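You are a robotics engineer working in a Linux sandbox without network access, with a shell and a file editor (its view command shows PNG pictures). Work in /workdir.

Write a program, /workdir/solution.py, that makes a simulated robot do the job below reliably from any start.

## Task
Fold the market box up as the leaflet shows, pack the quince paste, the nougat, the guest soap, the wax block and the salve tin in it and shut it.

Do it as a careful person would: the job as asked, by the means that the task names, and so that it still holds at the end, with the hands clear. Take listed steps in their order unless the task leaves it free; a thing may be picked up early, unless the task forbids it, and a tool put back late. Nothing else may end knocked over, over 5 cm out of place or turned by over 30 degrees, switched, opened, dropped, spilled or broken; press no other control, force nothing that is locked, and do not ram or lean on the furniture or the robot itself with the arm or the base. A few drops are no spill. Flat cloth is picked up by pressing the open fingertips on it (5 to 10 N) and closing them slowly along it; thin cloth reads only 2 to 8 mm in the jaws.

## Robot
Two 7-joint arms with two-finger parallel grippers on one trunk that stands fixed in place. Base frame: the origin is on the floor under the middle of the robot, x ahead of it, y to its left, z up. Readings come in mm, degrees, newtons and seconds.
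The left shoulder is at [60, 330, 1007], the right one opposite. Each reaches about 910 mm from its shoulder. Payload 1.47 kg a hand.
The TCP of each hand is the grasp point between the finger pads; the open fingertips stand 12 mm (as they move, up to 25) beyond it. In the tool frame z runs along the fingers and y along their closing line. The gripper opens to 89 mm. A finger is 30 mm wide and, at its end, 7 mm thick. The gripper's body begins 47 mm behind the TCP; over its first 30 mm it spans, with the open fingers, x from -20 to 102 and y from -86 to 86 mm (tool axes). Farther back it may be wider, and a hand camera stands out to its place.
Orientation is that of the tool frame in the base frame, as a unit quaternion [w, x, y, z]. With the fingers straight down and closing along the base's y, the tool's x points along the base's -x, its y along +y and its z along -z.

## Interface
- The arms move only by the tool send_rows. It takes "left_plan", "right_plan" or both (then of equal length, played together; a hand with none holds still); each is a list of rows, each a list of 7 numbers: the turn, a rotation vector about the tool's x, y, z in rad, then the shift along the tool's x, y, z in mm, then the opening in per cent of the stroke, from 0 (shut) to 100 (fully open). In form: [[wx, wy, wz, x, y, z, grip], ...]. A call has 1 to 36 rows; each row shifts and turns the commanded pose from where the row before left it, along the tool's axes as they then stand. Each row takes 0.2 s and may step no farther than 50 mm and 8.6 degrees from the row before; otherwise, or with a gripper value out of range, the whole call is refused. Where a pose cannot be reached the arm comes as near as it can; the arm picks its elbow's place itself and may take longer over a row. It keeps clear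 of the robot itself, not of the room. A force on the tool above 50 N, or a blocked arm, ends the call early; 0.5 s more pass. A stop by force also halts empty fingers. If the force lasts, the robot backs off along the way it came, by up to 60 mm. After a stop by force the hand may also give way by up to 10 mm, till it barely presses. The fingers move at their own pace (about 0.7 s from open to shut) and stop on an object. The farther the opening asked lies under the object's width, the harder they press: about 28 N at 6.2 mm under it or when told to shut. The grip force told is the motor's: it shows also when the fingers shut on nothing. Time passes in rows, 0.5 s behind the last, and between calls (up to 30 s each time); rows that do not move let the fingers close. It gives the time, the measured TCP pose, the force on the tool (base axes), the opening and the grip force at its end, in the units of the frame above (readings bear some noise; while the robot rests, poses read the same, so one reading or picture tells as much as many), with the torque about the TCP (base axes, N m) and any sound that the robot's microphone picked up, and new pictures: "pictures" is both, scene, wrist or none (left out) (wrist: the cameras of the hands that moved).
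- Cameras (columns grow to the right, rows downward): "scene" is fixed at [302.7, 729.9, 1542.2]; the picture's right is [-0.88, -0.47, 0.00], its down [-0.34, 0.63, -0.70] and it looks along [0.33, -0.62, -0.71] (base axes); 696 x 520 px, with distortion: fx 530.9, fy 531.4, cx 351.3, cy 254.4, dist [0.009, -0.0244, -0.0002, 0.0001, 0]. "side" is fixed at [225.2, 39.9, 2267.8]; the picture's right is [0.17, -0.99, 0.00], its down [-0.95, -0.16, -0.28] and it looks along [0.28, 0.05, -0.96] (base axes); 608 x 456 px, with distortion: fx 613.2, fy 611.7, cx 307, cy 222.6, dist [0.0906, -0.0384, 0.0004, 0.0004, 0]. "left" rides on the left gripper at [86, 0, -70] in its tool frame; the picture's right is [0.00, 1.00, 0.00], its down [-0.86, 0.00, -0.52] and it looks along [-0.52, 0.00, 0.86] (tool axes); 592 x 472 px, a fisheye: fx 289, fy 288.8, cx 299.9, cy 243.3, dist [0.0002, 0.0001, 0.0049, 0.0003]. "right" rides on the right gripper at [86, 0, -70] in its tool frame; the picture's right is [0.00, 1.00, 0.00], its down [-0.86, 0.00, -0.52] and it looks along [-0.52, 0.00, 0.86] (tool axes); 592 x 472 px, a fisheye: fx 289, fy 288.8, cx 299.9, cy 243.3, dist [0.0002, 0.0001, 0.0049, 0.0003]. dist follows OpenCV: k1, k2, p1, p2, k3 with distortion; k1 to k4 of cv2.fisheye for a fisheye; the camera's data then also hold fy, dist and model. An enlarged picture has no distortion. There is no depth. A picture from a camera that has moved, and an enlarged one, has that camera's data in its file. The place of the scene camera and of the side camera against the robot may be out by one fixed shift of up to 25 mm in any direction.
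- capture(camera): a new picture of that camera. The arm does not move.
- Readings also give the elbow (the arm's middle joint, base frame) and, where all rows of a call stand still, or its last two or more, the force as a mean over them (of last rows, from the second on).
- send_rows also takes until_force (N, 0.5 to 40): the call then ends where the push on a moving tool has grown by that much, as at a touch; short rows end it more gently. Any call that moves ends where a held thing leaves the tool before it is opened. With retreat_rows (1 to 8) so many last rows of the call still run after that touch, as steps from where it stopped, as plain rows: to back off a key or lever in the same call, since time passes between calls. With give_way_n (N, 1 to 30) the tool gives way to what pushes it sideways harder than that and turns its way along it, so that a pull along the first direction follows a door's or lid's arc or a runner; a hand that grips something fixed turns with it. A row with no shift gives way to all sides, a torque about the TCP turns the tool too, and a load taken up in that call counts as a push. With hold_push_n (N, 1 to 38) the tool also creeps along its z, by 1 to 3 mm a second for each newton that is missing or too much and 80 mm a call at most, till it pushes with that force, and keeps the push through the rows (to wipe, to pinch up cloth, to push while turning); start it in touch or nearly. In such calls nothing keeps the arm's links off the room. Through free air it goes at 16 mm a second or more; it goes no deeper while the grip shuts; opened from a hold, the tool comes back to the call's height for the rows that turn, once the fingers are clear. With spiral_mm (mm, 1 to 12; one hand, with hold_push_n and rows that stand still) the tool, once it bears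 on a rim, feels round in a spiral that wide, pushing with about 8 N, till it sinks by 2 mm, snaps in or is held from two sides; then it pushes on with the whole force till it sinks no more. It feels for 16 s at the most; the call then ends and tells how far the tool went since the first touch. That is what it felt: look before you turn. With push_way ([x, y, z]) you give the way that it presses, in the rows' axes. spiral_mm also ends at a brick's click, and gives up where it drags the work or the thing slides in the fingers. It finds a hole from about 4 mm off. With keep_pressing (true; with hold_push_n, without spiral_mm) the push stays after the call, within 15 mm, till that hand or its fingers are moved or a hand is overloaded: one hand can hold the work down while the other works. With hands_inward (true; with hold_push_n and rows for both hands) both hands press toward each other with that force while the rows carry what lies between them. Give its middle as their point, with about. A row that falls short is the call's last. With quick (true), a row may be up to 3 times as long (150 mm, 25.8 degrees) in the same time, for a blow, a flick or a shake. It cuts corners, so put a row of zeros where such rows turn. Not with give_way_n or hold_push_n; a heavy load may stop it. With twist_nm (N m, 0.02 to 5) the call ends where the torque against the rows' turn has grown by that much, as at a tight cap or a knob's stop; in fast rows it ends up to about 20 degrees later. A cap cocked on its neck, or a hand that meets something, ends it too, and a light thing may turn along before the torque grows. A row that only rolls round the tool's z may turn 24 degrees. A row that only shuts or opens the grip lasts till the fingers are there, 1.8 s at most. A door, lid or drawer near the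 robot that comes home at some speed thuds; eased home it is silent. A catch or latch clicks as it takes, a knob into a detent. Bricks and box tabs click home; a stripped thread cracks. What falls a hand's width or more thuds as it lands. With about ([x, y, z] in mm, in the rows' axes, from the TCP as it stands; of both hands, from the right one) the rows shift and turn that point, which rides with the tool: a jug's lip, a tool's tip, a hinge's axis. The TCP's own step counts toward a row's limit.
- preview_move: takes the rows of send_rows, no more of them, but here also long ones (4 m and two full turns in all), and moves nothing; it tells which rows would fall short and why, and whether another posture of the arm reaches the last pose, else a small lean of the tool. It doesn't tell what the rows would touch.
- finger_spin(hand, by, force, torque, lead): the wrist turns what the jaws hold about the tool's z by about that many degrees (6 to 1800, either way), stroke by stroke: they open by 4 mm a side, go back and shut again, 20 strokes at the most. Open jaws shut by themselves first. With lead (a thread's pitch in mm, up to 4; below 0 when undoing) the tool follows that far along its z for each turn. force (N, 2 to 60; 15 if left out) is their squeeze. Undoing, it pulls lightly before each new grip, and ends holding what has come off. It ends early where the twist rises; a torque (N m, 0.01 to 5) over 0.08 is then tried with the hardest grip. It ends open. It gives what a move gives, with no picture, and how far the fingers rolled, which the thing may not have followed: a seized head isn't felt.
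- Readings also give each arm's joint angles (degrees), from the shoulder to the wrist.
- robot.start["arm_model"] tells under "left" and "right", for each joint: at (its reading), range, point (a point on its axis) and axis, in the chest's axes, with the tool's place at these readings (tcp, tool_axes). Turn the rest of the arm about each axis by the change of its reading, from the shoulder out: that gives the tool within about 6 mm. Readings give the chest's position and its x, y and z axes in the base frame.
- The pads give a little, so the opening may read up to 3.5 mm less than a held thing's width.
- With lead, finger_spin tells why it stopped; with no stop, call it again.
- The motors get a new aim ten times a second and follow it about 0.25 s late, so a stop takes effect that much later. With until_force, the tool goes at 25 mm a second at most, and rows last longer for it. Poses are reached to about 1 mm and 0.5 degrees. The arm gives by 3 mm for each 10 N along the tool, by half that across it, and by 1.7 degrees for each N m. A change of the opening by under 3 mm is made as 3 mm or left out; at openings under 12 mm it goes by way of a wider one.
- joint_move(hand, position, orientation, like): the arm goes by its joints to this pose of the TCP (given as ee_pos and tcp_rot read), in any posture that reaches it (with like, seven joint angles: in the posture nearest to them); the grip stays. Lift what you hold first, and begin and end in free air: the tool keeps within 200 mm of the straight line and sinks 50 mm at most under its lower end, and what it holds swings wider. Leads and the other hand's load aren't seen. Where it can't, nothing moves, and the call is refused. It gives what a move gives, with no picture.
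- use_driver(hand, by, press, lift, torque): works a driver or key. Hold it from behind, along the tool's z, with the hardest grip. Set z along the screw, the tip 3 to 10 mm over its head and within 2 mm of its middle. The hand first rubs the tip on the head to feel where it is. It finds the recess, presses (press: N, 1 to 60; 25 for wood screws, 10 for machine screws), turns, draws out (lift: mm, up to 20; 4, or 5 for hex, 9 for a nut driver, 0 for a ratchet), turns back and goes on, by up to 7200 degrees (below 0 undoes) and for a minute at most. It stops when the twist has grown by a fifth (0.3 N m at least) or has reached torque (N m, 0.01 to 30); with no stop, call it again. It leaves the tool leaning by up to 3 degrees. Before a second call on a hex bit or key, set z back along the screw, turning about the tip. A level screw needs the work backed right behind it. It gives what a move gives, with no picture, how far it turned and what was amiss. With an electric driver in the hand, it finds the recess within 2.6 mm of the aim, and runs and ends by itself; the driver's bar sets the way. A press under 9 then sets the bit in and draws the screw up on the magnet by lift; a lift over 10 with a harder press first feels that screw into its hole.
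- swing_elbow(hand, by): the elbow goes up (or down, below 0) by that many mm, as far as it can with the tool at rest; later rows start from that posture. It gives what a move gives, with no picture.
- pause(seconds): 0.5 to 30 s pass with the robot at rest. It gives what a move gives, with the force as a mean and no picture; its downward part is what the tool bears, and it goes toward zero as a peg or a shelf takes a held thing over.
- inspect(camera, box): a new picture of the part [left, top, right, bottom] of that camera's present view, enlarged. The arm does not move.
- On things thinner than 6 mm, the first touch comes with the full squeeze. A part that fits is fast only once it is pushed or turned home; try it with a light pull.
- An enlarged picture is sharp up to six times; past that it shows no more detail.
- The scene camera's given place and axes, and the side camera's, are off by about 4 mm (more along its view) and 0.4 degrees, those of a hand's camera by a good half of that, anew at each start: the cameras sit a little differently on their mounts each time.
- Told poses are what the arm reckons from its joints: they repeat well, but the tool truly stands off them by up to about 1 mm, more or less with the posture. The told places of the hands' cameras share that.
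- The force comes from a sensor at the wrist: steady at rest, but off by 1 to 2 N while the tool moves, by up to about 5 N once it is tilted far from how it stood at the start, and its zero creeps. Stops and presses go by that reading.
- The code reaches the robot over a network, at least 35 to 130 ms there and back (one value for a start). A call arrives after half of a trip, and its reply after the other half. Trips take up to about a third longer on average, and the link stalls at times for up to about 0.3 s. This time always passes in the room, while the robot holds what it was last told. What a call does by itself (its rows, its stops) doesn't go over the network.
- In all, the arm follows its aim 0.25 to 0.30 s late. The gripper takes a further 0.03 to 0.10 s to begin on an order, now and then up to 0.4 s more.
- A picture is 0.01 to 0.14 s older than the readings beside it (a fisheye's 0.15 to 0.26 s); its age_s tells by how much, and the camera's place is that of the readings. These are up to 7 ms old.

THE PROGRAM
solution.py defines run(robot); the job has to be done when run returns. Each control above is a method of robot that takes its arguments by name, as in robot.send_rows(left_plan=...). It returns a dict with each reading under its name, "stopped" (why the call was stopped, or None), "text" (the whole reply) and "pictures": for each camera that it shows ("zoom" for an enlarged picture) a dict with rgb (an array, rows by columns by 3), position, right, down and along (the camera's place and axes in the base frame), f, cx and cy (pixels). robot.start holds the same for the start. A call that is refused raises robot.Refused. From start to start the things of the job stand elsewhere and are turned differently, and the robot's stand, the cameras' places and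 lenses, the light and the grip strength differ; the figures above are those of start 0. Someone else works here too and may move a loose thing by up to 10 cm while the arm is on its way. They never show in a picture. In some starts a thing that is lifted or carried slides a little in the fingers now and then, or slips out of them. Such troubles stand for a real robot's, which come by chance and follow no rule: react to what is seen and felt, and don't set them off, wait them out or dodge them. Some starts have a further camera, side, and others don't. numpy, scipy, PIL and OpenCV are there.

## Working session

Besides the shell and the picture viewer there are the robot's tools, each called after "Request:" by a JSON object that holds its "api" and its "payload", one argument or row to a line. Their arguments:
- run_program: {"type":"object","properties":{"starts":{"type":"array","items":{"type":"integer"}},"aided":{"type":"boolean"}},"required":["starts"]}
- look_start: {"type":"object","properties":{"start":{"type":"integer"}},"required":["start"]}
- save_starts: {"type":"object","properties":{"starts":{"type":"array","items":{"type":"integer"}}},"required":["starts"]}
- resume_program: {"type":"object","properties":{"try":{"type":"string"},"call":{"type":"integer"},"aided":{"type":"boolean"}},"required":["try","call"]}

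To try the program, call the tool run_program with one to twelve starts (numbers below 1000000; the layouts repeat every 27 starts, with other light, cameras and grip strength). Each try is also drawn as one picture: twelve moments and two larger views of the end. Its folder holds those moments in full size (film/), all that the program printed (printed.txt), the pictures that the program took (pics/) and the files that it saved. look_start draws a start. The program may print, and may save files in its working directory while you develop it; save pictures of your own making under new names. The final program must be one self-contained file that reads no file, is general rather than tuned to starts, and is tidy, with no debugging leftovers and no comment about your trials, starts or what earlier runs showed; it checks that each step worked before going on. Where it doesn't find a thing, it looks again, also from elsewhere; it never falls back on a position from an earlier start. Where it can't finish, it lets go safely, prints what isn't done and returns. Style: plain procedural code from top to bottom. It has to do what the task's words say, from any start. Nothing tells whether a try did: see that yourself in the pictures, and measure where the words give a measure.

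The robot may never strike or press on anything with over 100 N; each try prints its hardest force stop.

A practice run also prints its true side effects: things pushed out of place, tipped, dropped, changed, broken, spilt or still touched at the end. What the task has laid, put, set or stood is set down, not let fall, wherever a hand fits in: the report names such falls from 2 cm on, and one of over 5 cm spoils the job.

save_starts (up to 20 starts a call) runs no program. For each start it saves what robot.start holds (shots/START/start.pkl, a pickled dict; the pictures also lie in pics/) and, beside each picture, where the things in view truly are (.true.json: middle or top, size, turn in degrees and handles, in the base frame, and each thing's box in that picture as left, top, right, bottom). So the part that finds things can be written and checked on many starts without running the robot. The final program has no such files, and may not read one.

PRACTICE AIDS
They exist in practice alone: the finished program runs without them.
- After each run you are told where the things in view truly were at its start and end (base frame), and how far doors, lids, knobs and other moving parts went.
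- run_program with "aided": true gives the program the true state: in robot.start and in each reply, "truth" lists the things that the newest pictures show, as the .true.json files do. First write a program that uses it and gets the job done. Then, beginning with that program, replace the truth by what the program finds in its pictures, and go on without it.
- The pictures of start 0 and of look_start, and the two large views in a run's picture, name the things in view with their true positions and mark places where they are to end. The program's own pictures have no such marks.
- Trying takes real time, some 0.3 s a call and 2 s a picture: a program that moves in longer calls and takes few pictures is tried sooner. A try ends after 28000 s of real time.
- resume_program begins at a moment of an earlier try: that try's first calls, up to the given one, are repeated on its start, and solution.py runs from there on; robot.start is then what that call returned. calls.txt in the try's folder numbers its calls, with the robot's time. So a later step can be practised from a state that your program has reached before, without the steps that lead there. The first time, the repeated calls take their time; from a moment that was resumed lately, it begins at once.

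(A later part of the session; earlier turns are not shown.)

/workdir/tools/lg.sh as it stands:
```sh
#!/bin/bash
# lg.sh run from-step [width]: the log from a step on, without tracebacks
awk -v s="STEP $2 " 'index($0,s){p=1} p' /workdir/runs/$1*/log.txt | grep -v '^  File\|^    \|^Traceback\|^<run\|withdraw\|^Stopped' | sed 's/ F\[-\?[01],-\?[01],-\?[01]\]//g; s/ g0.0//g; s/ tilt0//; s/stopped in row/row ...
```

```bash
cd /workdir && cat src/b_see.py
```

```text
# ---------------------------------------------------------------- cameras

def camera(view, errors=None):
    """Place and axes (right, down, along as columns) of a view, less the error of the camera's mount."""
    e = (S['mount'] if errors is None else errors)[view['hand']]
    return view['position'] + view['axes'] @ e[:3], view['axes'] @ cv2.Rodrigues(np.radians(e[3:]))[0]


def pixels(view, local):
    """Fisheye projection of points given in the camera's axes."""
    x, y, z = np.moveaxis(local, -1, 0)
    r = np.hypot(x, y) + 1e-9
    t = np.arctan2(r, z)
    t = t * np.polyval([*view['dist'][::-1], 1], np.minimum(t, 1.5) ** 2) / r
    return np.stack([view['cx'] + view['f'] * x * t, view['cy'] + view['fy'] * y * t], -1)


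def project(view, points, errors=None):
    position, axes = camera(view, errors)
    return pixels(view, (points - position) @ axes)


def sample(image, uv):
    flat = uv.reshape(-1, uv.shape[-2], 2).astype(np.float32)
    values = cv2.remap(image, flat[..., 0], flat[..., 1], cv2.INTER_LINEAR)
    return values.reshape(uv.shape[:-1] + image.shape[2:])


def pose(hand, reply=None):
    reply = reply or S['reply']
    w, x, y, z = reply[hand + '_tcp_rot']
    return vec(*reply[hand + '_ee_pos']), Rotation.from_quat([x, y, z, w]).as_matrix()


def other(hand):
    return HANDS[hand == 'left']


def make_view(hand, reply):
    """A hand camera's picture, with what the robot itself hides in it."""
    view = dict(reply['pictures'][hand], hand=hand)
    view['position'] = vec(*view['position'])
    view['axes'] = np.column_stack([view['right'], view['down'], view['along']])
    view['log'] = np.log(view['rgb'].astype(np.float32) + 4)
    height, width = view['rgb'].shape[:2]
    clear = np.zeros((height, width), np.uint8)
    cv2.circle(clear, (int(view['cx']), int(view['cy'])), int(view['f'] * 1.0), 1, -1)
    p, R = pose(hand, reply)
    steps = np.stack(np.meshgrid(*[np.linspace(0, 1, 5)] * 3), -1).reshape(-1, 3)
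    for low, high in hand_blocks(reply[hand + '_finger_gap']):
        local = ((low - 1.5 + steps * (high - low + 3)) @ R.T + p - view['position']) @ view['axes']
        cv2.fillConvexPoly(clear, cv2.convexHull(pixels(view, local).astype(np.int32)), 0)
    clear[:3] = clear[-3:] = 0
    view['clear'] = clear
    p, R = pose(other(hand), reply)
    gap = reply[other(hand) + '_finger_gap']
    wrist, elbow = p - 247 * R[:, 2], vec(*reply[other(hand) + '_elbow'])
    view['arm'] = [(p + R @ (0, s * y, z), r) for s in (-1, 1)
                   for y, z, r in ((gap / 2 + 3, 12, 20), (gap / 2 + 7, -12, 24), (gap / 2 + 15, -40, 40))]
    view['arm'] += [(p + R @ (0, 0, -z), 62) for z in (90, 130, 170, 210)] + [(p + R @ (90, 0, -85), 35)]
    view['arm'] += [(wrist + (elbow - wrist) * s, 75) for s in np.linspace(0, 1, 7)]
    return view


def visible(view, points):
    """Which points are in the picture and not behind the robot."""
    seen = sample(view['clear'].astype(np.float32), project(view, points)) > .99
    rays = points - view['position']
    length = np.linalg.norm(rays, axis=-1)
    for centre, radius in view['arm']:
        along = np.clip(rays @ (centre - view['position']) / length ** 2, 0, 1)
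        seen &= np.linalg.norm(along[..., None] * rays + view['position'] - centre, axis=-1) > radius
    return seen


def grid(x0, x1, y0, y1, step, height=0):
    """Points of a level plane; rows run along x and columns along y."""
    x, y = np.meshgrid(np.arange(x0, x1, step), np.arange(y0, y1, step), indexing='ij')
    return np.stack([x, y, np.full(x.shape, S['table'] + height)], -1).astype(float)


def tones(view, points):
    """Brightness, redness and yellowness at points, as logarithms against the table's wood."""
    if 'wood' not in view:
        near = edge_x(0) + 20 if 'edge' in S else 540
        spots = grid(near, near + 260, -450, 550, 12)
        values = sample(view['log'], project(view, spots))[visible(view, spots)]
        if len(values) < 30:
            raise Stuck('the table is not in view')
        low, high = np.percentile(values[:, 1], [15, 50])
        view['wood'] = np.median(values[(values[:, 1] >= low) & (values[:, 1] <= high)], 0)
    r, g, b = np.moveaxis(sample(view['log'], project(view, points)) - view['wood'], -1, 0)
    return np.stack([g, r - g, g - b], -1)


def plan_view(views, points):
    """The views' tones merged at the points, the nearer camera counting more, and where any view saw."""
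    total, weight = 0, 0
    for view in views:
        w = visible(view, points) * (400 / np.linalg.norm(points - view['position'], axis=-1)) ** 8
        total, weight = total + w[..., None] * tones(view, points), weight + w
    return total / (weight[..., None] + 1e-12), weight > 0


# ---------------------------------------------------------------- finding the box

def model_edges(view, angles, names):
    """The named panels' edge points that the view sees, as {name: (flat points, flat normals)}."""
    places = folded(angles)
    eye = L(view['position'])
    chosen = {}
    for name in names:
        R, t = places[name]
        points, normals, free = EDGES[name]
        children = [n for n in PANELS if PANELS[n][0] == name] + [name] * (name != 'base')
        for child in children:
            _, point, axis, _ = PANELS[child]
            on_hinge = abs((points[:, :2] - point) @ (axis[1], -axis[0])) < 1
            free = free | on_hinge & (abs(angles.get(child, 0)) > 40)
        if abs((R @ (0, 0, 1))[2]) < .9:
            free = free | ~on_blank(points[:, :2] + 1.5 * normals[:, :2])
        facing = unit(eye - points @ R.T - t) @ R[:, 2]
        points = points + np.outer(np.sign(facing), (0, 0, .9))
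        placed = points @ R.T + t
        seen = free & visible(view, W(placed))
        for cover, (Q, u) in places.items():
            if cover != name:
                a, b = (eye - u) @ Q, (placed - u) @ Q
                crossing = a[2] / (a[2] - b[:, 2] + 1e-9)
                hit = (crossing > 0) & (crossing < 1) & (abs(b[:, 2]) > 1.5)
                seen &= ~(hit & inside(PANELS[cover][3], a + crossing[:, None] * (b - a)))
        if seen.any():
            chosen[name] = (points[seen], normals[seen])
    return chosen


def place_edges(chosen, angles, box, table):
    """Base-frame points and normals of chosen edges."""
    places = folded(angles)
    points = np.vstack([p @ places[n][0].T + places[n][1] for n, (p, _) in chosen.items()])
    normals = np.vstack([v @ places[n][0].T for n, (_, v) in chosen.items()])
    tangents = np.vstack([np.cross(v, (0, 0, 1)) @ places[n][0].T for n, (_, v) in chosen.items()])
    R = rz(box[2])
    return points @ R.T + (box[0], box[1], table), normals @ R.T, tangents @ R.T


def across(view, points, normals, tangents):
    """Picture places of edge points and the picture directions that lead across the edge, off the card."""
    uv = project(view, points)
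    way = unit(project(view, points + tangents) - uv)[:, ::-1] * (1, -1)
    return uv, way * np.where(((project(view, points + normals) - uv) * way).sum(1) < 0, -1, 1)[:, None]


def edge_steps(view, uv, way, reach):
    """Offsets along each way, and how steeply the brightness falls there."""
    offsets = np.arange(-reach - 2, reach + 2.1, .5)
    line = uv[:, None] + offsets[:, None] * way[:, None]
    aside = way[:, None, ::-1] * (1, -1)
    green = view['rgb'][..., 1].astype(np.float32)
    profile = sum(sample(green, line + k * aside) for k in (-1.2, 0, 1.2)) / 3 + 8
    fall = (profile[:, 2:-6] + profile[:, 3:-5] - profile[:, 5:-3] - profile[:, 6:-2])
    return offsets[4:-4], fall / (profile[:, :-8] + profile[:, 8:])


def fit_box(views, names, hinges=(), reaches=(8, 4, 2.5, 2), calibrate=False):
    """Move the box's model, with the named hinges, onto the edges in the views. Gives the share that is found."""
    angles = S['angles']
    prior = np.r_[S['box'], 0, [angles.get(h, 0) for h in hinges]]
    spread = np.r_[30, 30, 15, .5, [12] * len(hinges)]
    now = prior.copy()
    if calibrate:
        now = np.r_[now, S['table'], S['mount']['left'], S['mount']['right']]
        prior = np.r_[prior, S['table'], np.zeros(12)]
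        spread = np.r_[spread, S['table doubt'], ([2] * 3 + [.25] * 3) * 2]

    def unpack(v):
        bent = dict(angles, **dict(zip(hinges, v[4:])))
        if calibrate:
            return v[:3], bent, v[-13], {'left': v[-12:-6], 'right': v[-6:]}
        return v[:3], bent, S['table'], S['mount']

    def misses(v):
        box, bent, table, mount = unpack(v)
        parts = [((project(view, place_edges(chosen, bent, box, table)[0], mount) - target) * way).sum(1) + v[3]
                 for view, chosen, target, way, *_ in matches]
        return np.concatenate(parts)

    def residuals(v):
        return np.r_[misses(v) * weights, (v - prior) / spread * 1.5]

    share = 0
    for reach in reaches:
        matches = []
        for view in views:
            chosen = model_edges(view, angles, names)
            if chosen:
                edges = place_edges(chosen, angles, S['box'], S['table'])
                uv, way = across(view, *edges)
                offsets, fall = edge_steps(view, uv, way, reach)
                flat = edges[0][:, 2] < S['table'] + 3
                fall = np.where(flat[:, None], fall, np.maximum(fall, -.7 * fall))
                best = (np.minimum(fall, .2) + .1 * fall - .06 * (offsets / reach) ** 2).argmax(1)
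                near = np.maximum(fall, 0) ** 4 * (abs(offsets - offsets[best, None]) < 1.3) + 1e-12
                shift = (near * offsets).sum(1) / near.sum(1)
                strength = np.clip((fall[np.arange(len(best)), best] - .03) / .07, 0, 1)
                near = np.maximum(view['f'] * 1.4 / np.linalg.norm(edges[0] - view['position'], axis=1), 1.2)
                matches.append((view, chosen, uv + way * shift[:, None], way, strength, near))
        if sum(len(m[2]) for m in matches) < 20:
            return 0
        strength = np.concatenate([m[4] for m in matches])
        for scale in (reach, reach / 2, max(.5, reach / 4)):
            weights = strength / np.sqrt(1 + (misses(now) / scale) ** 2)
            now = least_squares(residuals, now, method='lm', x_scale=spread, max_nfev=3 * len(now) + 4).x
        S['box'], bent, S['table'], S['mount'] = unpack(now)
        angles.update(bent)
        share = np.mean((abs(misses(now)) < np.concatenate([m[5] for m in matches])) & (strength > .3))
    return share


def find_blank(views):
    """Search the whole table for the flat blank. Gives the share of its outline that is found."""
    step = 5
    points = grid(200, 1050, -600, 700, step)
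    tone, seen = plan_view(views, points)
    card = (seen * np.clip(np.minimum((tone[..., 0] - .35) / .15, (.01 - tone[..., 1]) / .04), -1, 1))
    around = np.stack(np.meshgrid(*[np.arange(-70, 71) * step] * 2, indexing='ij'), -1)
    found = []
    for yaw in range(0, 360, 4):
        shape = on_blank(around @ rz(yaw)[:2, :2]).astype(np.uint8)
        stencil = 2.6 * shape - 1.6 * cv2.dilate(shape, np.ones((11, 11), np.uint8))
        score = cv2.filter2D(card, -1, stencil, borderType=cv2.BORDER_CONSTANT)
        at = np.unravel_index(score.argmax(), score.shape)
        found.append((score[at], *points[at][:2], wrap(yaw)))
    first = max(found)
    second = max(f for f in found if abs(wrap(f[3] - first[3])) > 90)
    fits = []
    for _, *box in (first, second):
        set_box(*box)
        fits.append((fit_box(views, PANELS, reaches=(10, 5, 3)), *S['box']))
    set_box(*max(fits)[1:])
    return fit_box(views, PANELS, reaches=(3, 2), calibrate=True)


# ---------------------------------------------------------------- the table

def edge_x(y):
    """Where the table's near edge lies."""
    return S['edge'][0] + S['edge'][1] * y


def find_edge(views):
    """The table's near edge: the line at which the redder floor gives way to the wood."""
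    step = 2
    points = grid(250, 640, -330, 450, step)
    local = L(points)[..., :2]
    card = cv2.dilate(on_blank(local).astype(np.uint8), np.ones((9, 9), np.uint8)) > 0
    total = np.zeros(points.shape[:2], np.float32)
    for view in views:
        tone = tones(view, points)
        good = visible(view, points) & ~card & (points[..., 0] < view['position'][0] + 10)
        floor = np.clip(np.hypot(tone[..., 1], tone[..., 2]) / .09, 0, 1).astype(np.float32)
        change = cv2.filter2D(floor, -1, np.repeat([[1.], [-1.]], 10, 0) / 10)
        total += change * cv2.erode(good.astype(np.uint8), np.ones((21, 1), np.uint8))
    rows, columns = np.indices(total.shape).astype(np.float32)
    lines = []
    for slope in np.arange(-.25, .25, .004):
        score = cv2.remap(total, columns, rows + np.float32(slope * points[..., 1] / step), cv2.INTER_LINEAR).mean(1)
        lines.append((score.max(), points[score.argmax(), 0, 0] - step / 2, slope))
    score, *line = max(lines)
    return score, vec(*line)


def map_table(views):
    """How far each spot of the table is from anything that is not bare wood, the box or one of the goods."""
    points = grid(200, 1100, -700, 800, 4)
    free = np.zeros(points.shape[:2], bool)
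    for view in views:
        tone = tones(view, points)
        free |= visible(view, points) & (tone[..., 0] < .45) & (np.hypot(tone[..., 1], tone[..., 2]) < .075)
    free |= cv2.dilate(on_blank(L(points)[..., :2]).astype(np.uint8), np.ones((5, 5), np.uint8)) > 0
    for x, y, _ in S['goods'].values():
        free |= np.hypot(points[..., 0] - x, points[..., 1] - y) < 48
    free = cv2.medianBlur(free.astype(np.uint8), 7)
    free[points[..., 0] < edge_x(points[..., 1]) + 15] = 1
    count, parts, stats, _ = cv2.connectedComponentsWithStats(1 - free)
    free[stats[parts, cv2.CC_STAT_AREA] < 150] = 1
    S['room'] = 4 * (cv2.distanceTransform(free, cv2.DIST_L2, 5) - cv2.distanceTransform(1 - free, cv2.DIST_L2, 5))


def room(points):
    """Distance from the leaflet, the wall and the table's ends."""
    cells = np.round((np.asarray(points)[..., :2] - (200, -700)) / 4).astype(int)
    cells = np.clip(cells, 0, np.array(S['room'].shape) - 1)
    return S['room'][cells[..., 0], cells[..., 1]]


# ---------------------------------------------------------------- the goods

def block(length, width):
    return vec(length / 2, width / 2) * [(1, 1), (-1, 1), (-1, -1), (1, -1)]


def regular(corners, radius):
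    a = np.arange(corners) * 360 / corners
    return radius * np.column_stack([cosd(a), sind(a)])


HEIGHT = 20
# A good's outline and the turn that repeats it; the hue and least depth of its colour and how far down that goes;
# the ways to grip it as (bearing of the closing line, width), the first of them for packing; its place in the box.
GOODS = {
    'quince paste': dict(outline=block(70, 36), repeat=180, hue=(10, 48), depth=.3, skirt=20,
                         grips=((90, 36), (0, 70)), slot=(39, -27)),
    'nougat': dict(outline=block(70, 34), repeat=180, hue=(130, 195), depth=.24, skirt=20,
                   grips=((90, 34), (0, 70)), slot=(-39, -27)),
    'wax block': dict(outline=regular(6, 24.5), repeat=60, hue=(60, 110), depth=.3, skirt=20,
                      grips=((30, 41.5),), slot=(-52, 25)),
    'salve tin': dict(outline=regular(24, 23), repeat=15, hue=(335, 368), depth=.42, skirt=7,
                      grips=((0, 46),), slot=(52, 25)),
    'guest soap': dict(outline=block(56, 40), repeat=180, hue=(200, 260), depth=.08, skirt=20,
                       grips=((0, 56), (90, 40)), slot=(0, 30))}


def colour_mask(name, tone):
    hue = np.degrees(np.arctan2(tone[..., 2], tone[..., 1]))
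    low, high = GOODS[name]['hue']
    mask = ((hue - low) % 360 < high - low) & (np.hypot(tone[..., 1], tone[..., 2]) > GOODS[name]['depth'])
    return mask & (tone[..., 0] > (.12 if name == 'guest soap' else -1.4))


def outside_silhouette(name, points, place, eye):
    """How far points of the level of its top lie outside a good's silhouette; eye is relative to that level."""
    top = GOODS[name]['outline'] @ rz(place[2])[:2, :2].T + place[:2]
    foot = eye[:2] + (top - eye[:2]) * eye[2] / (eye[2] + GOODS[name]['skirt'])
    sides = np.roll(top, -1, 0) - top
    normals = unit(np.vstack([sides, eye[:2] - place[:2], place[:2] - eye[:2]]))[:, ::-1] * (1, -1)
    return (points @ normals.T - (np.vstack([top, foot]) @ normals.T).max(0)).max(1)


def spot_good(name, view, points, allowed):
    """The best match for a good in a plan view: (misfit, [x, y, yaw]), or None."""
    step = points[1, 0, 0] - points[0, 0, 0]
    tone, seen = tones(view, points), visible(view, points)
    mask = (colour_mask(name, tone) & seen & allowed).astype(np.uint8)
    mask = cv2.morphologyEx(mask, cv2.MORPH_OPEN, np.ones((2, 2), np.uint8), anchor=(0, 0), borderValue=0)[:-1, :-1]
    mask = np.pad(mask, ((1, 0), (1, 0)))
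    _, parts = cv2.connectedComponents(cv2.dilate(mask, np.ones((int(8 / step) | 1,) * 2, np.uint8)))
    sure = cv2.erode((seen & allowed).astype(np.uint8), np.ones((5, 5), np.uint8), borderValue=0)
    area = cv2.contourArea(GOODS[name]['outline'].astype(np.float32))
    eye = view['position'] - (0, 0, points[0, 0, 2])
    matches = []
    for part in np.flatnonzero(np.bincount((parts * mask).ravel())[1:] * step ** 2 > .2 * area) + 1:
        hull = cv2.convexHull(cv2.findNonZero((parts == part) * mask))
        if not .45 < cv2.contourArea(hull) * step ** 2 / area < 2.4:
            continue
        filled = cv2.fillConvexPoly(np.zeros_like(mask), hull, 1)
        border = (filled > cv2.erode(filled, np.ones((3, 3), np.uint8))) & (mask > 0)
        rim = points[border & (sure > 0)][:, :2]
        if len(rim) * step < 60:
            continue
        middle = points[filled > 0][:, :2].mean(0)
        starts = [vec(*middle, a) for a in np.arange(0, GOODS[name]['repeat'], 15)]
        start = min(starts, key=lambda v: np.std(outside_silhouette(name, rim, v, eye)))
        fit = least_squares(lambda v: np.r_[outside_silhouette(name, rim, v, eye) - v[3], .1 * len(rim) ** .5 * v[3]],
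                            np.r_[start, 0], loss='soft_l1', max_nfev=25)
        misfit = np.mean(abs(fit.fun)) + .4 * abs(fit.x[3]) + 3 * (1 - len(rim) / border.sum())
        if name == 'guest soap' and np.percentile(-tone[filled > 0][:, 1:].sum(1), 85) < .36:
            misfit += 1.5
        matches.append((misfit, fit.x[:3]))
    return min(matches, key=lambda m: m[0], default=None)


def off_box(points, eye):
    """Which points are not hidden by the box, nor have it behind them."""
    result = np.ones(points.shape[:-1], bool)
    for name, (R, t) in folded(S['angles']).items():
        a, b = (L(eye) - t) @ R, (L(points) - t) @ R
        result &= ~inside(PANELS[name][3], a + (a[2] / (a[2] - b[..., 2] + 1e-9))[..., None] * (b - a))
    return cv2.erode(result.astype(np.uint8), np.ones((5, 5), np.uint8)) > 0


def find_goods(views, names, points):
    """Look for goods on the table, within a plan grid at the level of their tops. Gives {name: [x, y, yaw]}."""
    found = {}
    on_table = points[..., 0] > edge_x(points[..., 1]) - 20
    for view in views:
        for name in names:
            allowed = on_table & off_box(points, view['position']) if name == 'guest soap' else on_table
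            match = spot_good(name, view, points, allowed)
            if match and match[0] < 3.5:
                misfit = match[0] + np.linalg.norm(match[1][:2] - view['position'][:2]) / 300
                found[name] = min(found.get(name, (np.inf,)), (misfit, match[1]), key=lambda m: m[0])
    return {name: place for name, (_, place) in found.items()}
```

```bash
cd /workdir && tools/lg.sh 040_start0 1 200 | head -120
```

```text
==== STEP 1 bring_blank after call 6  wall 30
#7 17s take R[95,-222,52] g60.0 
   see L2 qu[572, -225, 167] err(0.4,-1.0,-0) z750
#9 19s take R[101,-218,25] g60.0 
#10 20s take R[101,-218,8] g60.0 
#11 21s take R[101,-217,7] g40.7 
#12 23s take R[101,-218,7] g36.1 
#13 24s shift_good R[112,-239,13] g36.1 
#14 26s set_down R[113,-238,7] g36.1 row 2 (right hand): touch
#15 27s shift_good R[113,-238,9] g49.9 
#16 28s shift_good R[112,-238,61] g49.9 
   see L3 qu[572, -249, 9] err(0.7,-0.7,-0) z750
#18 32s guide_blank L[-135,138,27] R[99,-154,27] 
   fit guide_blank L4 0.92 [598.7, 12.9, -31.3] z740.3 moved [-1.3, -0.7, 0.1] err(0.6,0.3,-0.3) 
#21 34s guide_blank L[-136,139,6] R[99,-153,7] 
#22 36s guide_blank L[-137,138,-1] row 4 (left hand): touch
#23 37s guide_blank R[99,-153,0] row 5 (right hand): touch
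#24 45s guide_blank L[-119,139,1] F[-1,2,6] R[-104,-218,2] F[3,0,10] 
#25 50s guide_blank L[-111,113,1] F[0,2,6] R[-241,-222,-8] 
#26 51s guide_blank L[-115,111,66] R[-241,-226,70] 
   fit guide_blank L5 0.28 [418.0, 35.8, -90.1] z739.9 moved [-7.1, -4.2, -0.0] err(-84.1,-59.5,-32.1) 
#29 55s survey_views L[-414,181,379] g88.8 R[435,183,377] g88.8 
#32 58s survey_views L[-155,181,348] g88.8 R[167,183,347] g88.8 
   fit find_blank L7 0.99 [514.5, -3.3, -58.0] z740.0 moved [-0.3, 0.1, 0.0] err(0.2,1.7,-0.0) 
#35 65s guide_blank L[-135,137,26] R[97,-152,24] 
   fit guide_blank L8 0.88 [513.7, -3.4, -57.8] z740.0 moved [-0.8, -0.1, 0.2] err(-0.1,0.9,0.2) 
#38 67s guide_blank L[-136,138,6] R[99,-154,7] 
#39 68s guide_blank L[-136,138,-1] row 5 (left hand): touch
#40 70s guide_blank R[99,-153,0] row 5 (right hand): touch
#41 77s guide_blank L[-119,130,-1] F[-1,2,4] R[-85,-226,-8] 
#42 79s guide_blank L[-121,129,69] R[-83,-230,70] 
   fit guide_blank L9 0.33 [417.2, 36.7, -89.9] z739.8 moved [-7.9, -3.3, 0.2] err(-20.2,-29.3,-11.9) 
#45 82s survey_views L[-413,183,377] g88.8 R[437,182,377] g88.8 
#48 85s survey_views L[-154,182,350] g88.8 R[168,183,349] g88.8 
   fit find_blank L11 0.95 [451.6, 23.5, -77.7] z739.7 moved [-0.8, 0.4, -0.0] err(-0.2,1.6,0.3) 
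#51 92s guide_blank L[-135,139,25] R[96,-152,25] 
   fit guide_blank L12 0.81 [451.8, 23.3, -77.4] z739.7 moved [0.2, -0.2, 0.3] err(0.0,1.8,0.6) 
#54 94s guide_blank L[-136,139,8] R[99,-153,8] 
#55 95s guide_blank L[-136,137,0] row 5 (left hand): touch
#56 97s guide_blank R[99,-153,-13] 
#57 102s guide_blank L[-115,138,0] F[-1,2,4] R[37,-186,-9] 
#58 104s guide_blank L[-118,136,67] R[38,-190,70] 
   fit guide_blank L13 0.84 [434.0, 41.5, -86.5] z739.6 moved [8.9, 2.0, 3.6] err(0.6,1.9,0.5) 
#61 106s guide_blank L[-133,140,30] R[98,-153,27] 
   fit guide_blank L14 0.83 [433.5, 41.5, -86.4] z739.6 moved [-0.4, -0.0, 0.1] err(0.6,1.5,0.6) 
#64 108s guide_blank L[-138,137,4] R[99,-154,7] 
#65 109s guide_blank L[-137,137,0] row 4 (left hand): touch
#66 111s guide_blank R[100,-153,-13] 
#67 116s guide_blank L[-117,134,-1] F[-3,0,6] R[84,-161,-8] 
#68 117s guide_blank L[-119,135,69] R[85,-164,71] 
   fit guide_blank L15 0.86 [433.3, 43.2, -87.3] z739.8 moved [8.3, 2.8, 2.8] err(-0.1,1.3,0.7) 
#71 120s guide_blank L[-136,137,26] R[99,-154,25] 
   fit guide_blank L16 0.80 [433.2, 43.3, -87.1] z739.8 moved [-0.1, 0.1, 0.2] err(-0.3,1.2,0.9) 
#74 121s guide_blank L[-135,139,8] R[99,-153,7] 
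#75 123s guide_blank L[-137,137,-1] row 5 (left hand): touch
#76 125s guide_blank R[99,-153,-14] 
#77 130s guide_blank L[-118,133,0] F[-4,-1,6] R[87,-160,-8] 
#78 131s guide_blank L[-117,133,69] R[90,-162,70] 
   fit guide_blank L17 0.85 [433.2, 43.3, -87.5] z739.4 moved [8.1, 3.2, 2.7] err(-0.3,1.2,0.5) 
#81 134s guide_blank L[-135,139,27] R[99,-154,26] 
   fit guide_blank L18 0.80 [433.1, 43.5, -87.3] z739.4 moved [-0.1, 0.2, 0.2] err(-0.5,1.1,0.7) 
#84 136s guide_blank L[-136,137,6] R[99,-154,7] 
#85 138s guide_blank L[-136,137,0] row 4 (left hand): touch
#86 140s guide_blank R[99,-154,-13] 
#87 144s guide_blank L[-116,133,0] F[-1,2,4] R[87,-160,-8] 
#88 146s guide_blank L[-121,132,69] R[90,-163,71] 
   fit guide_blank L19 0.86 [432.3, 43.5, -87.2] z739.8 moved [7.2, 2.8, 3.0] err(0.5,1.3,-0.2) 
#91 149s guide_blank L[-135,138,26] R[99,-153,25] 
   fit guide_blank L20 0.82 [431.9, 43.6, -87.0] z739.8 moved [-0.4, 0.1, 0.1] err(0.4,0.8,-0.0) 
#94 151s guide_blank L[-136,137,6] R[99,-154,7] 
#95 152s guide_blank L[-137,138,0] row 5 (left hand): touch
#96 154s guide_blank R[99,-154,-13] 
#97 159s guide_blank L[-114,134,0] F[-3,-1,5] R[89,-159,-8] 
#98 161s guide_blank L[-120,136,67] R[90,-161,70] 
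   fit guide_blank L21 0.86 [432.5, 43.3, -87.9] z739.7 moved [7.4, 3.5, 2.2] err(0.7,1.5,0.1) 
#101 164s guide_blank L[-136,138,28] R[99,-154,26] 
   fit guide_blank L22 0.80 [432.4, 43.5, -87.8] z739.7 moved [-0.0, 0.2, 0.1] err(0.6,1.4,0.2) 
#104 167s guide_blank L[-137,138,6] R[100,-154,7] 
#105 168s guide_blank L[-135,138,0] row 4 (left hand): touch
#106 170s guide_blank R[99,-154,-12] 
#107 175s guide_blank L[-116,133,0] F[1,2,3] R[91,-158,-9] 
#108 176s guide_blank L[-121,132,69] R[91,-161,70] 
   fit guide_blank L23 0.87 [431.0, 44.4, -88.7] z739.6 moved [5.9, 4.5, 1.4] err(0.6,2.0,0.3) 
#111 180s bring_blank L[-76,30,121] g88.8 R[76,30,120] g88.8 
#115 184s bring_blank L[-165,30,120] g88.8 R[165,30,120] g88.8 
   fit bring_blank L25 0.93 [431.3, 44.3, -89.0] z739.9 moved [0.3, -0.2, -0.3] err(0.8,2.3,0.0) 
==== STEP 2 fold_sides after call 118  wall 571
#119 189s hold_base L[-25,25,80] R[175,-51,120] 
#120 190s hold_base L[-25,24,9] 
#121 192s press_down L[-25,25,5] F[-2,-7,20] 
#122 194s side_up R[187,-53,72] 
#123 199s side_up R[64,6,25] F[4,-2,4] 
#124 201s side_up R[115,0,80] 
   fit locate L26 0.94 [434.7, 44.4, -88.6] z739.9 moved [3.4, 0.1, 0.3] err(-0.3,1.8,-0.6) 
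#127 203s brace R[66,25,5] F[2,-1,0] g45.3 
#128 205s press_down R[63,27,0] F[10,-10,28] g49.7 
#129 208s brace L[-122,22,70] g44.9 
#130 210s side_up L[-185,-52,72] 
#131 216s side_up L[-66,5,24] F[-5,-1,4] 
#132 218s side_up L[-115,-1,80] 
   fit locate L27 0.64 [438.1, 46.1, -88.8] z739.9 moved [3.3, 1.7, -0.1] err(1.0,2.1,0.2) rs=89/70
==== STEP 3 fold_ears after call 134  wall 703
#135 222s ear_in L[-83,-44,15] F[-7,-15,8] g12.0 
#136 223s ear_in L[-74,-28,71] g23.9 row 3 (right hand): the held thing left the tool
#137 224s ear_in L[-75,-36,70] g23.9 
   fit locate L28 0.27 [434.0, 48.5, -89.5] z739.9 moved [-4.1, 2.4, -0.7] err(26.2,-58.6,20.5) tilt1 lfe=33/94 rs=79/89
   CHEAT
#140 229s ear_in L[-82,36,15] g11.5 
#141 230s ear_in L[-75,36,70] g23.7 
   fit locate L29 0.59 [489.2, 50.5, -106.6] z739.9 moved [-8.8, -2.5, 3.4] err(-0.8,1.1,0.4) tilt1 lbe=88/71 front=-4/0 rs=87/79
#144 232s brace L[-65,25,6] F[-2,0,0] g45.3 
#145 234s press_down L[-64,28,0] F[-4,-11,26] g48.1 
#146 235s brace R[77,-6,21] g45.3 row 3 (right hand): the held thing left the tool
#147 237s brace R[120,25,80] g45.3 
#148 240s ear_in R[72,-43,19] F[1,0,2] g28.3  | row 12 (left hand): the force on the tool passed its limit at 50 N (the readings are from after the stop); the commande
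wall 829 sim 250
```

```bash
cd /workdir && cat dev/lib2.py | sed -n 1,400p
```

```text
import numpy as np, cv2, time, pickle, re
from scipy.spatial.transform import Rotation as Rot

S={}
HANDS=('left','right')
def unit(v):
    v=np.asarray(v,float); return v/np.linalg.norm(v)
def rot(ax,a):
    return Rot.from_rotvec(unit(ax)*np.radians(a)).as_matrix()
def rx(a): return rot([1,0,0],a)
def ry(a): return rot([0,1,0],a)
def rz(a): return rot([0,0,1],a)
def sind(a): return np.sin(np.radians(a))
def cosd(a): return np.cos(np.radians(a))
def vec(*a): return np.array(a,float)
def pose(h):
    r=S['r']; q=r[h+'_tcp_rot']
    return np.array(r[h+'_ee_pos'],float),Rot.from_quat([q[1],q[2],q[3],q[0]]).as_matrix()
def frame(z,x):
    z=unit(z); x=np.asarray(x,float); x=unit(x-z*(x@z))
    return np.column_stack([x,np.cross(z,x),z])
def down(a):
    return frame([0,0,-1],[cosd(a),sind(a),0])
def lean(toward,a):
    return rot([-sind(toward),cosd(toward),0],a)
def tipz(gap):
    return float(np.interp(gap,[0,11,22,33,44,55,66.7,78,88.8],[24.9,25.6,25.8,25.3,24.2,22.4,20,16.7,12.5]))
FROM='035_'
STATES=[]
def init(robot):
    S['robot']=robot; S['r']=dict(robot.start); S['n']=0
    S['gap']={h:88.8 for h in HANDS}
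    S['aim']={}; S['T']={}; S['c']=np.zeros(3); S['B']=np.eye(3)
    note(robot.start)
    if robot.start['t']>0.5:
        import glob
        best=None; t=robot.start['t']
        for f in sorted(glob.glob('/workdir/runs/*/states.pkl')):
            if any(k in f for k in FROM.split()):
                for st in pickle.load(open(f,'rb')):
                    if best is None or abs(st['r']['t']-t)<=abs(best['r']['t']-t): best=st
        S.update(best); print('resumed at',S['n'],round(best['r']['t']-t,2)); note(robot.start)
    else:
        S['cams']={k:{a:b for a,b in c.items() if a!='rgb'}|{'shape':c['rgb'].shape} for k,c in robot.start['pictures'].items()}
    S['t0']=time.time()
def save():
    import copy
    st={k:v for k,v in S.items() if k!='robot'}; st['r']={k:v for k,v in S['r'].items() if k not in ('pictures','text','truth')}
    STATES.append(copy.deepcopy(st)); pickle.dump(STATES,open('states.pkl','wb'))
def done():
    save(); print('wall %.0f sim %.0f'%(time.time()-S['t0'],S['r']['t']))
def note(r):
    S['r'].update(r)
    for t in r.get('truth') or []:
        S['T'][t['name'].replace('market box ','')]=dict(t,t=r.get('t',S['r']['t']))
    return r
def call(name,**kw):
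    if S['n']: save()
    S['n']+=1
    return note(getattr(S['robot'],name)(**kw))
def boxtruth():
    b=S['T']['market box']; S['c']=np.array([b['centre'][0],b['centre'][1],740.]); S['B']=rz(b['yaw'])
def W(p): return S['c']+S['B']@np.asarray(p,float)
def L(p): return S['B'].T@(np.asarray(p,float)-S['c'])
def tip(p,R,gap=0):
    Rw=S['B']@R
    return (W(p)-Rw[:,2]*tipz(gap),Rw,gap)
def world(p,R,gap=0):
    return (np.asarray(p,float)-R[:,2]*tipz(gap),R,gap)
def touch(P,n,R,gap=0):
    d=-R.T@np.asarray(n,float)
    s=np.array([11.5*np.tanh(8*d[0]),(gap/2+6.5)*np.tanh(8*d[1]),-4.])+4*vec(d[0],0,d[2])/max(np.hypot(d[0],d[2]),.3)
    return tip(np.asarray(P,float)-R@s,R,gap)
def low(R,gap=0):
    return 11.5*abs(R[2,0])+4*(np.hypot(R[2,0],R[2,2])-abs(R[2,2]))+(gap/2+6.5)*abs(R[2,1])
def nrows(a,b,step,ang):
    w=Rot.from_matrix(a[1].T@b[1]).magnitude()
    return int(max(1,np.ceil(np.linalg.norm(b[0]-a[0])/step-1e-6),np.ceil(np.degrees(w)/ang-1e-6)))
def seg(a,b,n):
    w=Rot.from_matrix(a[1].T@b[1]).as_rotvec(); R=a[1]; rows=[]
    for i in range(n):
        rows.append([float(v) for v in (*(w/n),*(R.T@(b[0]-a[0])/n),np.clip(b[2]/0.888,0,100))]); R=R@Rot.from_rotvec(w/n).as_matrix()
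    return rows
def between(a,b,n):
    w=Rot.from_matrix(a[1].T@b[1]).as_rotvec()
    return [(a[0]+(b[0]-a[0])*s,a[1]@Rot.from_rotvec(w*s).as_matrix(),b[2]) for s in np.arange(1,n+1)/n]
def go(left=None,right=None,step=45,ang=8.4,rest=0,quiet=False,tag='',cont=False,**kw):
    P={h:(w if isinstance(w,list) else [w]) for h,w in (('left',left),('right',right)) if w is not None}
    while True:
        cur={h:S['aim'][h] if cont and h in S['aim'] else (*pose(h),S['gap'][h]) for h in P}; way={h:[cur[h]] for h in P}
        for i in range(max(len(w) for w in P.values())):
            nx={h:w[min(i,len(w)-1)] for h,w in P.items()}
            n=max(nrows(cur[h],nx[h],step,ang) for h in P)
            for h in P: way[h]+=between(cur[h],nx[h],n)
            cur=nx
        for h in P: way[h]+=[cur[h]]*rest
        N=len(way[h])-1; n=min(N,36)
        r=call('send_rows',**{h+'_plan':[seg(a,b,1)[0] for a,b in zip(way[h][:n],way[h][1:])] for h in P},**kw)
        for h in P: S['gap'][h]=way[h][n][2]; S['aim'][h]=way[h][n]
        if r['stopped']:
            for h in P: S['aim'].pop(h)
            if 'left the tool' not in r['stopped']: break
            n=int(re.search(r'row (\d+)',r['text']).group(1)); print('    (again from row %d)'%n)
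            if n==N: n-=1
        elif n==N or 'out of reach' in r['text']: break
        P={h:way[h][n+1:] for h in P}; rest=0; cont=True
    if not quiet: show(r,list(P),tag,cur)
    extra=[l for l in r['text'].split('\n') if not l.startswith(('t:','left_','right_','chest','left joints','right joints'))]
    if extra and not (r['stopped'] and 'as much as was asked' in r['stopped'] and len(extra)==1): print('    >>',' | '.join(extra)[:300])
    if 'passed its limit' in r['text'] or 'out of reach' in r['text'] and not S.get('lenient'): raise Halt()
    return r
class Halt(Exception): pass
def prev(h,ws):
    cur=(*pose(h),S['gap'][h]); rows=[]
    for w in ws: rows+=seg(cur,w,1); cur=w
    S['n']+=1; t=S['robot'].preview_move(**{h+'_plan':rows})['text']
    return 'body' if 'body' in t else 'short' if 'short' in t else 'ok'
def run(robot):
    init(robot)
    try: main()
    except Halt: print('HALT'); look(); 
    done()
def show(r,hs,tag='',cur=None):
    s='#%d %.0fs %s'%(S['n'],r['t'],tag)
    for h in hs:
        pm,Rm=pose(h); g=r[h+'_finger_gap']
        s+=' %s %s F%s g%.1f'%(h[0].upper(),np.round(L(pm+Rm[:,2]*tipz(g)),1).tolist(),np.round(S['B'].T@r[h+'_force'],1).tolist(),g)
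        if r[h+'_joint angles'][5]<12: s+=' J6=%.0f'%r[h+'_joint angles'][5]
        if cur is not None and np.linalg.norm(pm-cur[h][0])>2 and not r['stopped']: s+=' err%s'%np.round(S['B'].T@(pm-cur[h][0]),1).tolist()
    print(s.replace(', ',','),'STOP' if r['stopped'] else '')
def here(h,d=(0,0,0),gap=None):
    p,R=pose(h)
    return (p+S['B']@np.asarray(d,float),R,S['gap'][h] if gap is None else gap)
def project(c,P):
    P=np.asarray(P,float)-np.array(c['position'])
    x,y,z=P@np.array(c['right']),P@np.array(c['down']),P@np.array(c['along'])
    m=c.get('model'); k=c.get('dist')
    if m=='fisheye':
        r=np.hypot(x,y)+1e-9; t=np.arctan2(r,z); td=t*(1+k[0]*t**2+k[1]*t**4+k[2]*t**6+k[3]*t**8); u,v=x/r*td,y/r*td
    else:
        u,v=x/z,y/z
        if m=='radial':
            r2=u*u+v*v; s=1+k[0]*r2+k[1]*r2**2+k[4]*r2**3
            u,v=u*s+2*k[2]*u*v+k[3]*(r2+2*u*u),v*s+k[2]*(r2+2*v*v)+2*k[3]*u*v
    return np.stack([c['cx']+c['f']*u,c['cy']+c.get('fy',c['f'])*v],-1)
def angles():
    t=S['r']['t']; T=S['T']; b=T['market box']
    print('    box',b['centre'],b['yaw'],'tilt',b['tilt'],' '.join('%s=%.0f'%(''.join(w[0] for w in n.split()),v['now']) for n,v in T.items() if 'now' in v and v['t']>=t-0.3 and abs(v['now'])>0.5))
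def zoom(cam,P,rad):
    c=S['cams'][cam]
    u=project(c,P); w=rad*c['f']/((np.asarray(P)-c['position'])@c['along'])
    H,W=c['shape'][:2]
    r=call('inspect',camera=cam,box=[int(max(0,u[0]-w)),int(max(0,u[1]-.75*w)),int(min(W,u[0]+w)),int(min(H,u[1]+.75*w))])
    if r.get('truth'): angles()
    return r
def cap(cam):
    r=call('capture',camera=cam)
    if r.get('truth'): angles()
    return r
def split(h,p,R,near=0):
    z=R[:,2]; ax=np.cross([0,0,-1],z); s=np.linalg.norm(ax)
    w=ax/s*np.arctan2(s,-z[2]) if s>1e-9 else np.zeros(3)
    x=Rot.from_rotvec(-w).apply(R[:,0]); yaw=np.degrees(np.arctan2(x[1],x[0]))
    wr=p-247*z; sh=np.array([60,330 if h=='left' else -330])
    out=np.degrees(np.arctan2(wr[1]-sh[1],wr[0]-sh[0]))
    return w,out+near+(yaw-out-near+180)%360-180
def swing(h,w,a=None,step=45,ang=7.5):
    first=a is None
    a=(*pose(h),S['gap'][h]) if first else a
    t0,y0=split(h,a[0],a[1],S['r'][h+'_joint angles'][6]*(1 if h=='left' else -1) if first else 0); t1,y1=split(h,w[0],w[1])
    n=int(max(1,np.ceil(np.linalg.norm(w[0]-a[0])/step),np.ceil(np.hypot(abs(y1-y0),np.degrees(np.linalg.norm(t1-t0)))/ang)))
    return [(a[0]+(w[0]-a[0])*s,Rot.from_rotvec(t0+(t1-t0)*s).as_matrix()@down(y0+(y1-y0)*s),w[2]) for s in np.arange(1,n+1)/n]
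def fly(left=None,right=None,fast=2.,**kw):
    P={}
    for h,ws in (('left',left),('right',right)):
        if ws is None: continue
        P[h]=[]
        for w in (ws if isinstance(ws,list) else [ws]):
            P[h]+=swing(h,w,P[h][-1] if P[h] else None,45*fast,7.5*fast)
    if fast>1: kw['quick']=True
    return go(**P,step=49*fast,ang=8.5*fast,**kw)
def downward(h): return [float(v) for v in pose(h)[1].T@[0,0,-1]]
def hold(h,p,R,f,gap=0):
    z=low(R,gap)+1.8
    go(**{h:tip([p[0],p[1],z+3],R,gap)},quiet=True)
    return go(**{h:here(h)},rest=2,hold_push_n=f,keep_pressing=True,push_way=downward(h),tag='hold')

def finger(P,toward,R,gap):
    # the middle of the tip of the finger that lies toward the given side is at P
    y=R[:,1]*np.sign(R[:,1]@np.asarray(toward,float))
    return tip(np.asarray(P,float)-y*(gap/2+3.3),R,gap)
def look(P=(0,0,20),rad=150,cam='scene'): return zoom(cam,W(P),rad)
def lift(h,z):
    p,R=pose(h)
    return (p+[0,0,max(5,740+z-(p+R[:,2]*25)[2])],R,S['gap'][h])
```

```bash
cd /workdir && cat dev/s1.py; ls runs | tail -15; ls runs/040_start0*/ ; ls runs/040_start0*/pics | tr '\n' ' '
```

```text
def cage(path):
    boxtruth(); c0=S['c'].copy(); a0=S['T']['market box']['yaw']
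    pts={'left':vec(-122.5,132.5,0),'right':vec(101,-137,0)}; off={'left':vec(-12,5,0),'right':vec(8,-8,0)}
    def at(h,c,a,z,o=0): return world(c+rz(a)@(pts[h]+o*off[h])+[0,0,z],down(a))
    fly(**{h:at(h,c0,a0,50,1) for h in HANDS})
    go(**{h:at(h,c0,a0,5,1) for h in HANDS})
    z={}
    for h in HANDS:
        go(**{h:at(h,c0,a0,-5,1)},step=3,until_force=3)
        z[h]=pose(h)[0][2]-at(h,c0,a0,0)[0][2]-1.5
    way={h:[at(h,c0,a0,z[h])] for h in HANDS}
    q=np.array([[c0[0],c0[1],a0]]+path)
    for i in range(len(q)-1):
        for s in np.linspace(0,1,9)[1:]:
            p=q[i]+(q[i+1]-q[i])*s
            for h in HANDS: way[h].append(at(h,vec(p[0],p[1],740),p[2],z[h]))
    go(**way,step=25,ang=5,rest=1)
    go(**{h:[at(h,vec(p[0],p[1],740),p[2],z[h]+1,.4),at(h,vec(p[0],p[1],740),p[2],70,.4)] for h in HANDS})
    cap('scene'); boxtruth()
def side_up(sg,top=144,flat=0):
    h,o=('left','right') if sg<0 else ('right','left')
    out=90-90*sg
    RH=lean(180-out,15)@down(180-out)
    def R_(a): return lean(out,np.interp(a,[60,150],[35,5]))@down(np.interp(a,[40,110],[180-out,90]))
    def corner(x,z): return tip(vec(sg*x,-52,z)-R_(0)[:,0]*14,R_(0))
    def arc(a,r=36):
        u=vec(sg*cosd(a),0,sind(a)); n=vec(sg*sind(a),0,-cosd(a))
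        return touch(vec(sg*86.3,np.interp(a,[50,110],[-52,5]),1)+r*u+n,n,R_(a))
    if sg<0:
        fly(**{o:[lift(o,90),tip([-sg*25,25,80],RH)],h:[lift(h,100),corner(175,80)]})
        hold(o,[-sg*25,25],RH,20)
    else:
        fly(**{h:[lift(h,100),corner(175,80)]})
    go(**{h:[corner(150,-27),corner(121,-27),corner(121,-10),corner(121,10)]+[arc(a) for a in range(40,top,12)]+[arc(top)]},step=30,rest=1,tag='side')
    if flat:
        go(**{h:tip([sg*46,5,22],down(90))},cont=True)
        go(**{h:tip([sg*46,5,-8],down(90))},step=5,until_force=flat,tag='flat')
        look()
        go(**{h:tip([sg*48,5,22],down(90))})
    go(**{h:[arc(a) for a in (top-20,top-40,110)]+[tip([sg*115,0,80],R_(150))]},cont=True)
    look(); boxtruth()
def ear_in(sg,e):
    h='left' if sg<0 else 'right'
    R=down(90)
    def at(x,y,z=16,gap=62): return finger(vec(sg*x,e*y,z),(-sg,0,0),R,gap)
    def shut(gap,z=16): return tip([sg*(87.5-gap/2),e*36,z],R,gap)
    go(**{h:[at(135,102,70),at(135,102),at(95,106),at(66,100),at(53,80),at(50,55)]+[shut(g) for g in (36,26,18,12)]},rest=1,tag='ear')
    go(**{h:[shut(24),shut(24,70)]},quiet=True)
    if e>0: look(); boxtruth()


def brace(y=25,f=30):
    R=down(90); gap=45
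    def at(x,z): return finger(vec(x-3.3,y,z+1.8),(-1,0,0),R,gap)
    go(left=[at(-112,72),at(-112,30),at(-98,22),at(-87,4)],step=25,tag='brace')
    go(left=here('left'),rest=3,hold_push_n=f,keep_pressing=True,push_way=downward('left'),tag='hold')
    look((0,0,30))
def scoop(a,dx=0):
    r=np.interp(a,[10,75],[50,92]); R=lean(-90,np.interp(a,[40,88],[0,12]))@lean(0,45)@down(0)
    u=vec(0,-cosd(a),sind(a)); n=unit(np.cross(R[:,2],u)); d=abs(R.T@n)
    E=vec(83+dx,-70.7,0.9)+r*u
    return tip(E+22*R[:,2]-n*(1+max(15.5*d[0]+6.5*d[1],8*d[0]+13.5*d[1])),R),R
def reach(R,n):
    d=R.T@n
    return 11.5*abs(d[0])+3.3*abs(d[1])+4*(np.hypot(d[0],d[2])-d[2])
def roll(b):
    psi=np.interp(b,[0,40,60,75,95,145],[20,2,12,24,35,90]); c=vec(cosd(psi),-sind(psi),0); t=min(b,90)
    n=vec(0,cosd(b),-sind(b)); out=np.interp(b,[0,38,60,110,140],[30,20,-2.5,-2,0])
    r=np.interp(b,[100,150],[36,46])
    P=vec(np.interp(b,[40,70,95,145],[42,34,34,52]),-70.7+5.7*sind(t)+r*sind(b),51.3+5.7*cosd(t)+r*cosd(b))
    l=20
    for i in range(3):
        R=lean(-psi,l)@down(90-psi); C=P-n*(.9+reach(R,n)); K=vec(86.3,-71.3,0)-C
        D=K@c-max(0,K@[sind(psi),cosd(psi),0]-15.5)/np.tan(np.radians(psi))*(b>60)+out
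        l=np.clip(np.degrees(np.arctan2(C[2]-34,D)),0,35)
    return finger(C,-c,R,np.clip(D/cosd(l)-3.3,8,88))
def front():
    up=lambda a,dx=0: scoop(a,dx)[0]
    go(right=[up(a) for a in (40,50,60,70,80,87)]+[roll(-6)],step=30,tag='up',cont=True)
    look((0,-40,30))
    for a,b in ((0,60),(60,82.5),(82.5,105),(105,150)):
        go(right=[roll(x) for x in np.arange(a+7.5,b+1,7.5)],step=30,tag='roll %d'%b,cont=True)
        look((0,-40,30))
    R=down(0)
    def at(g,z): return tip([48,-71.8+g/2,z],R,g)
    go(right=[at(25,9),at(22,9),at(19,10),at(16,11.5),at(13,13)],cont=True,tag='close')
    look((0,-40,30))
    go(right=tip([48,-67.8,14],R,0),rest=2,cont=True,tag='squeeze')
    look((0,-40,30))
    go(right=tip([48,-67.8,14],R,30),rest=1,cont=True)
    go(right=tip([48,-67.8,90],R,30),cont=True)
    look((0,-40,30))
033_start0
034_start0
035_start0
036_start0
037_start0
038_start0
038_start11
038_start12
038_start2
039_start0
039_start12
039_start2
040_start0
040_start12
040_start2
calls.txt
film
film.png
log.txt
looks.pkl
marks.pkl
pics
printed.txt
solution.py
000_left.json 000_left.png 000_right.json 000_right.png 000_scene.json 000_scene.png 000_side.json 000_side.png 002_left.json 002_left.png 003_right.json 003_right.png 006_left.json 006_left.png 007_right.json 007_right.png 010_right.json 010_right.png 021_right.json 021_right.png 023_left.json 023_left.png 024_right.json 024_right.png 034_left.json 034_left.png 035_right.json 035_right.png 037_left.json 037_left.png 038_right.json 038_right.png 041_left.json 041_left.png 042_right.json 042_right.png 045_left.json 045_left.png 046_right.json 046_right.png 054_left.json 054_left.png 055_right.json 055_right.png 057_left.json 057_left.png 059_right.json 059_right.png 061_left.json 061_left.png 062_right.json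 062_right.png 065_left.json 065_left.png 066_right.json 066_right.png 073_left.json 073_left.png 074_right.json 074_right.png 076_left.json 076_left.png 077_right.json 077_right.png 085_left.json 085_left.png 086_right.json 086_right.png 088_left.json 088_left.png 089_right.json 089_right.png 097_left.json 097_left.png 098_right.json 098_right.png 100_left.json 100_left.png 101_right.json 101_right.png 109_left.json 109_left.png 110_right.json 110_right.png 112_left.json 112_left.png 113_right.json 113_right.png 120_left.json 120_left.png 121_right.json 121_right.png 124_left.json 124_left.png 125_right.json 125_right.png 132_left.json 132_left.png 133_right.json 133_right.png 135_left.json 135_left.png 136_right.json 136_right.png 137_scene.json 137_scene.png 139_left.json 139_left.png 140_right.json 140_right.png 141_scene.json 141_scene.png 149_right.json 149_right.png 150_scene.json 150_scene.png 158_left.json 158_left.png 159_scene.json 159_scene.png 163_left.json 163_left.png 164_scene.json 164_scene.png 167_left.json 167_left.png 168_scene.json 168_scene.png 174_scene.json 174_scene.png 
```

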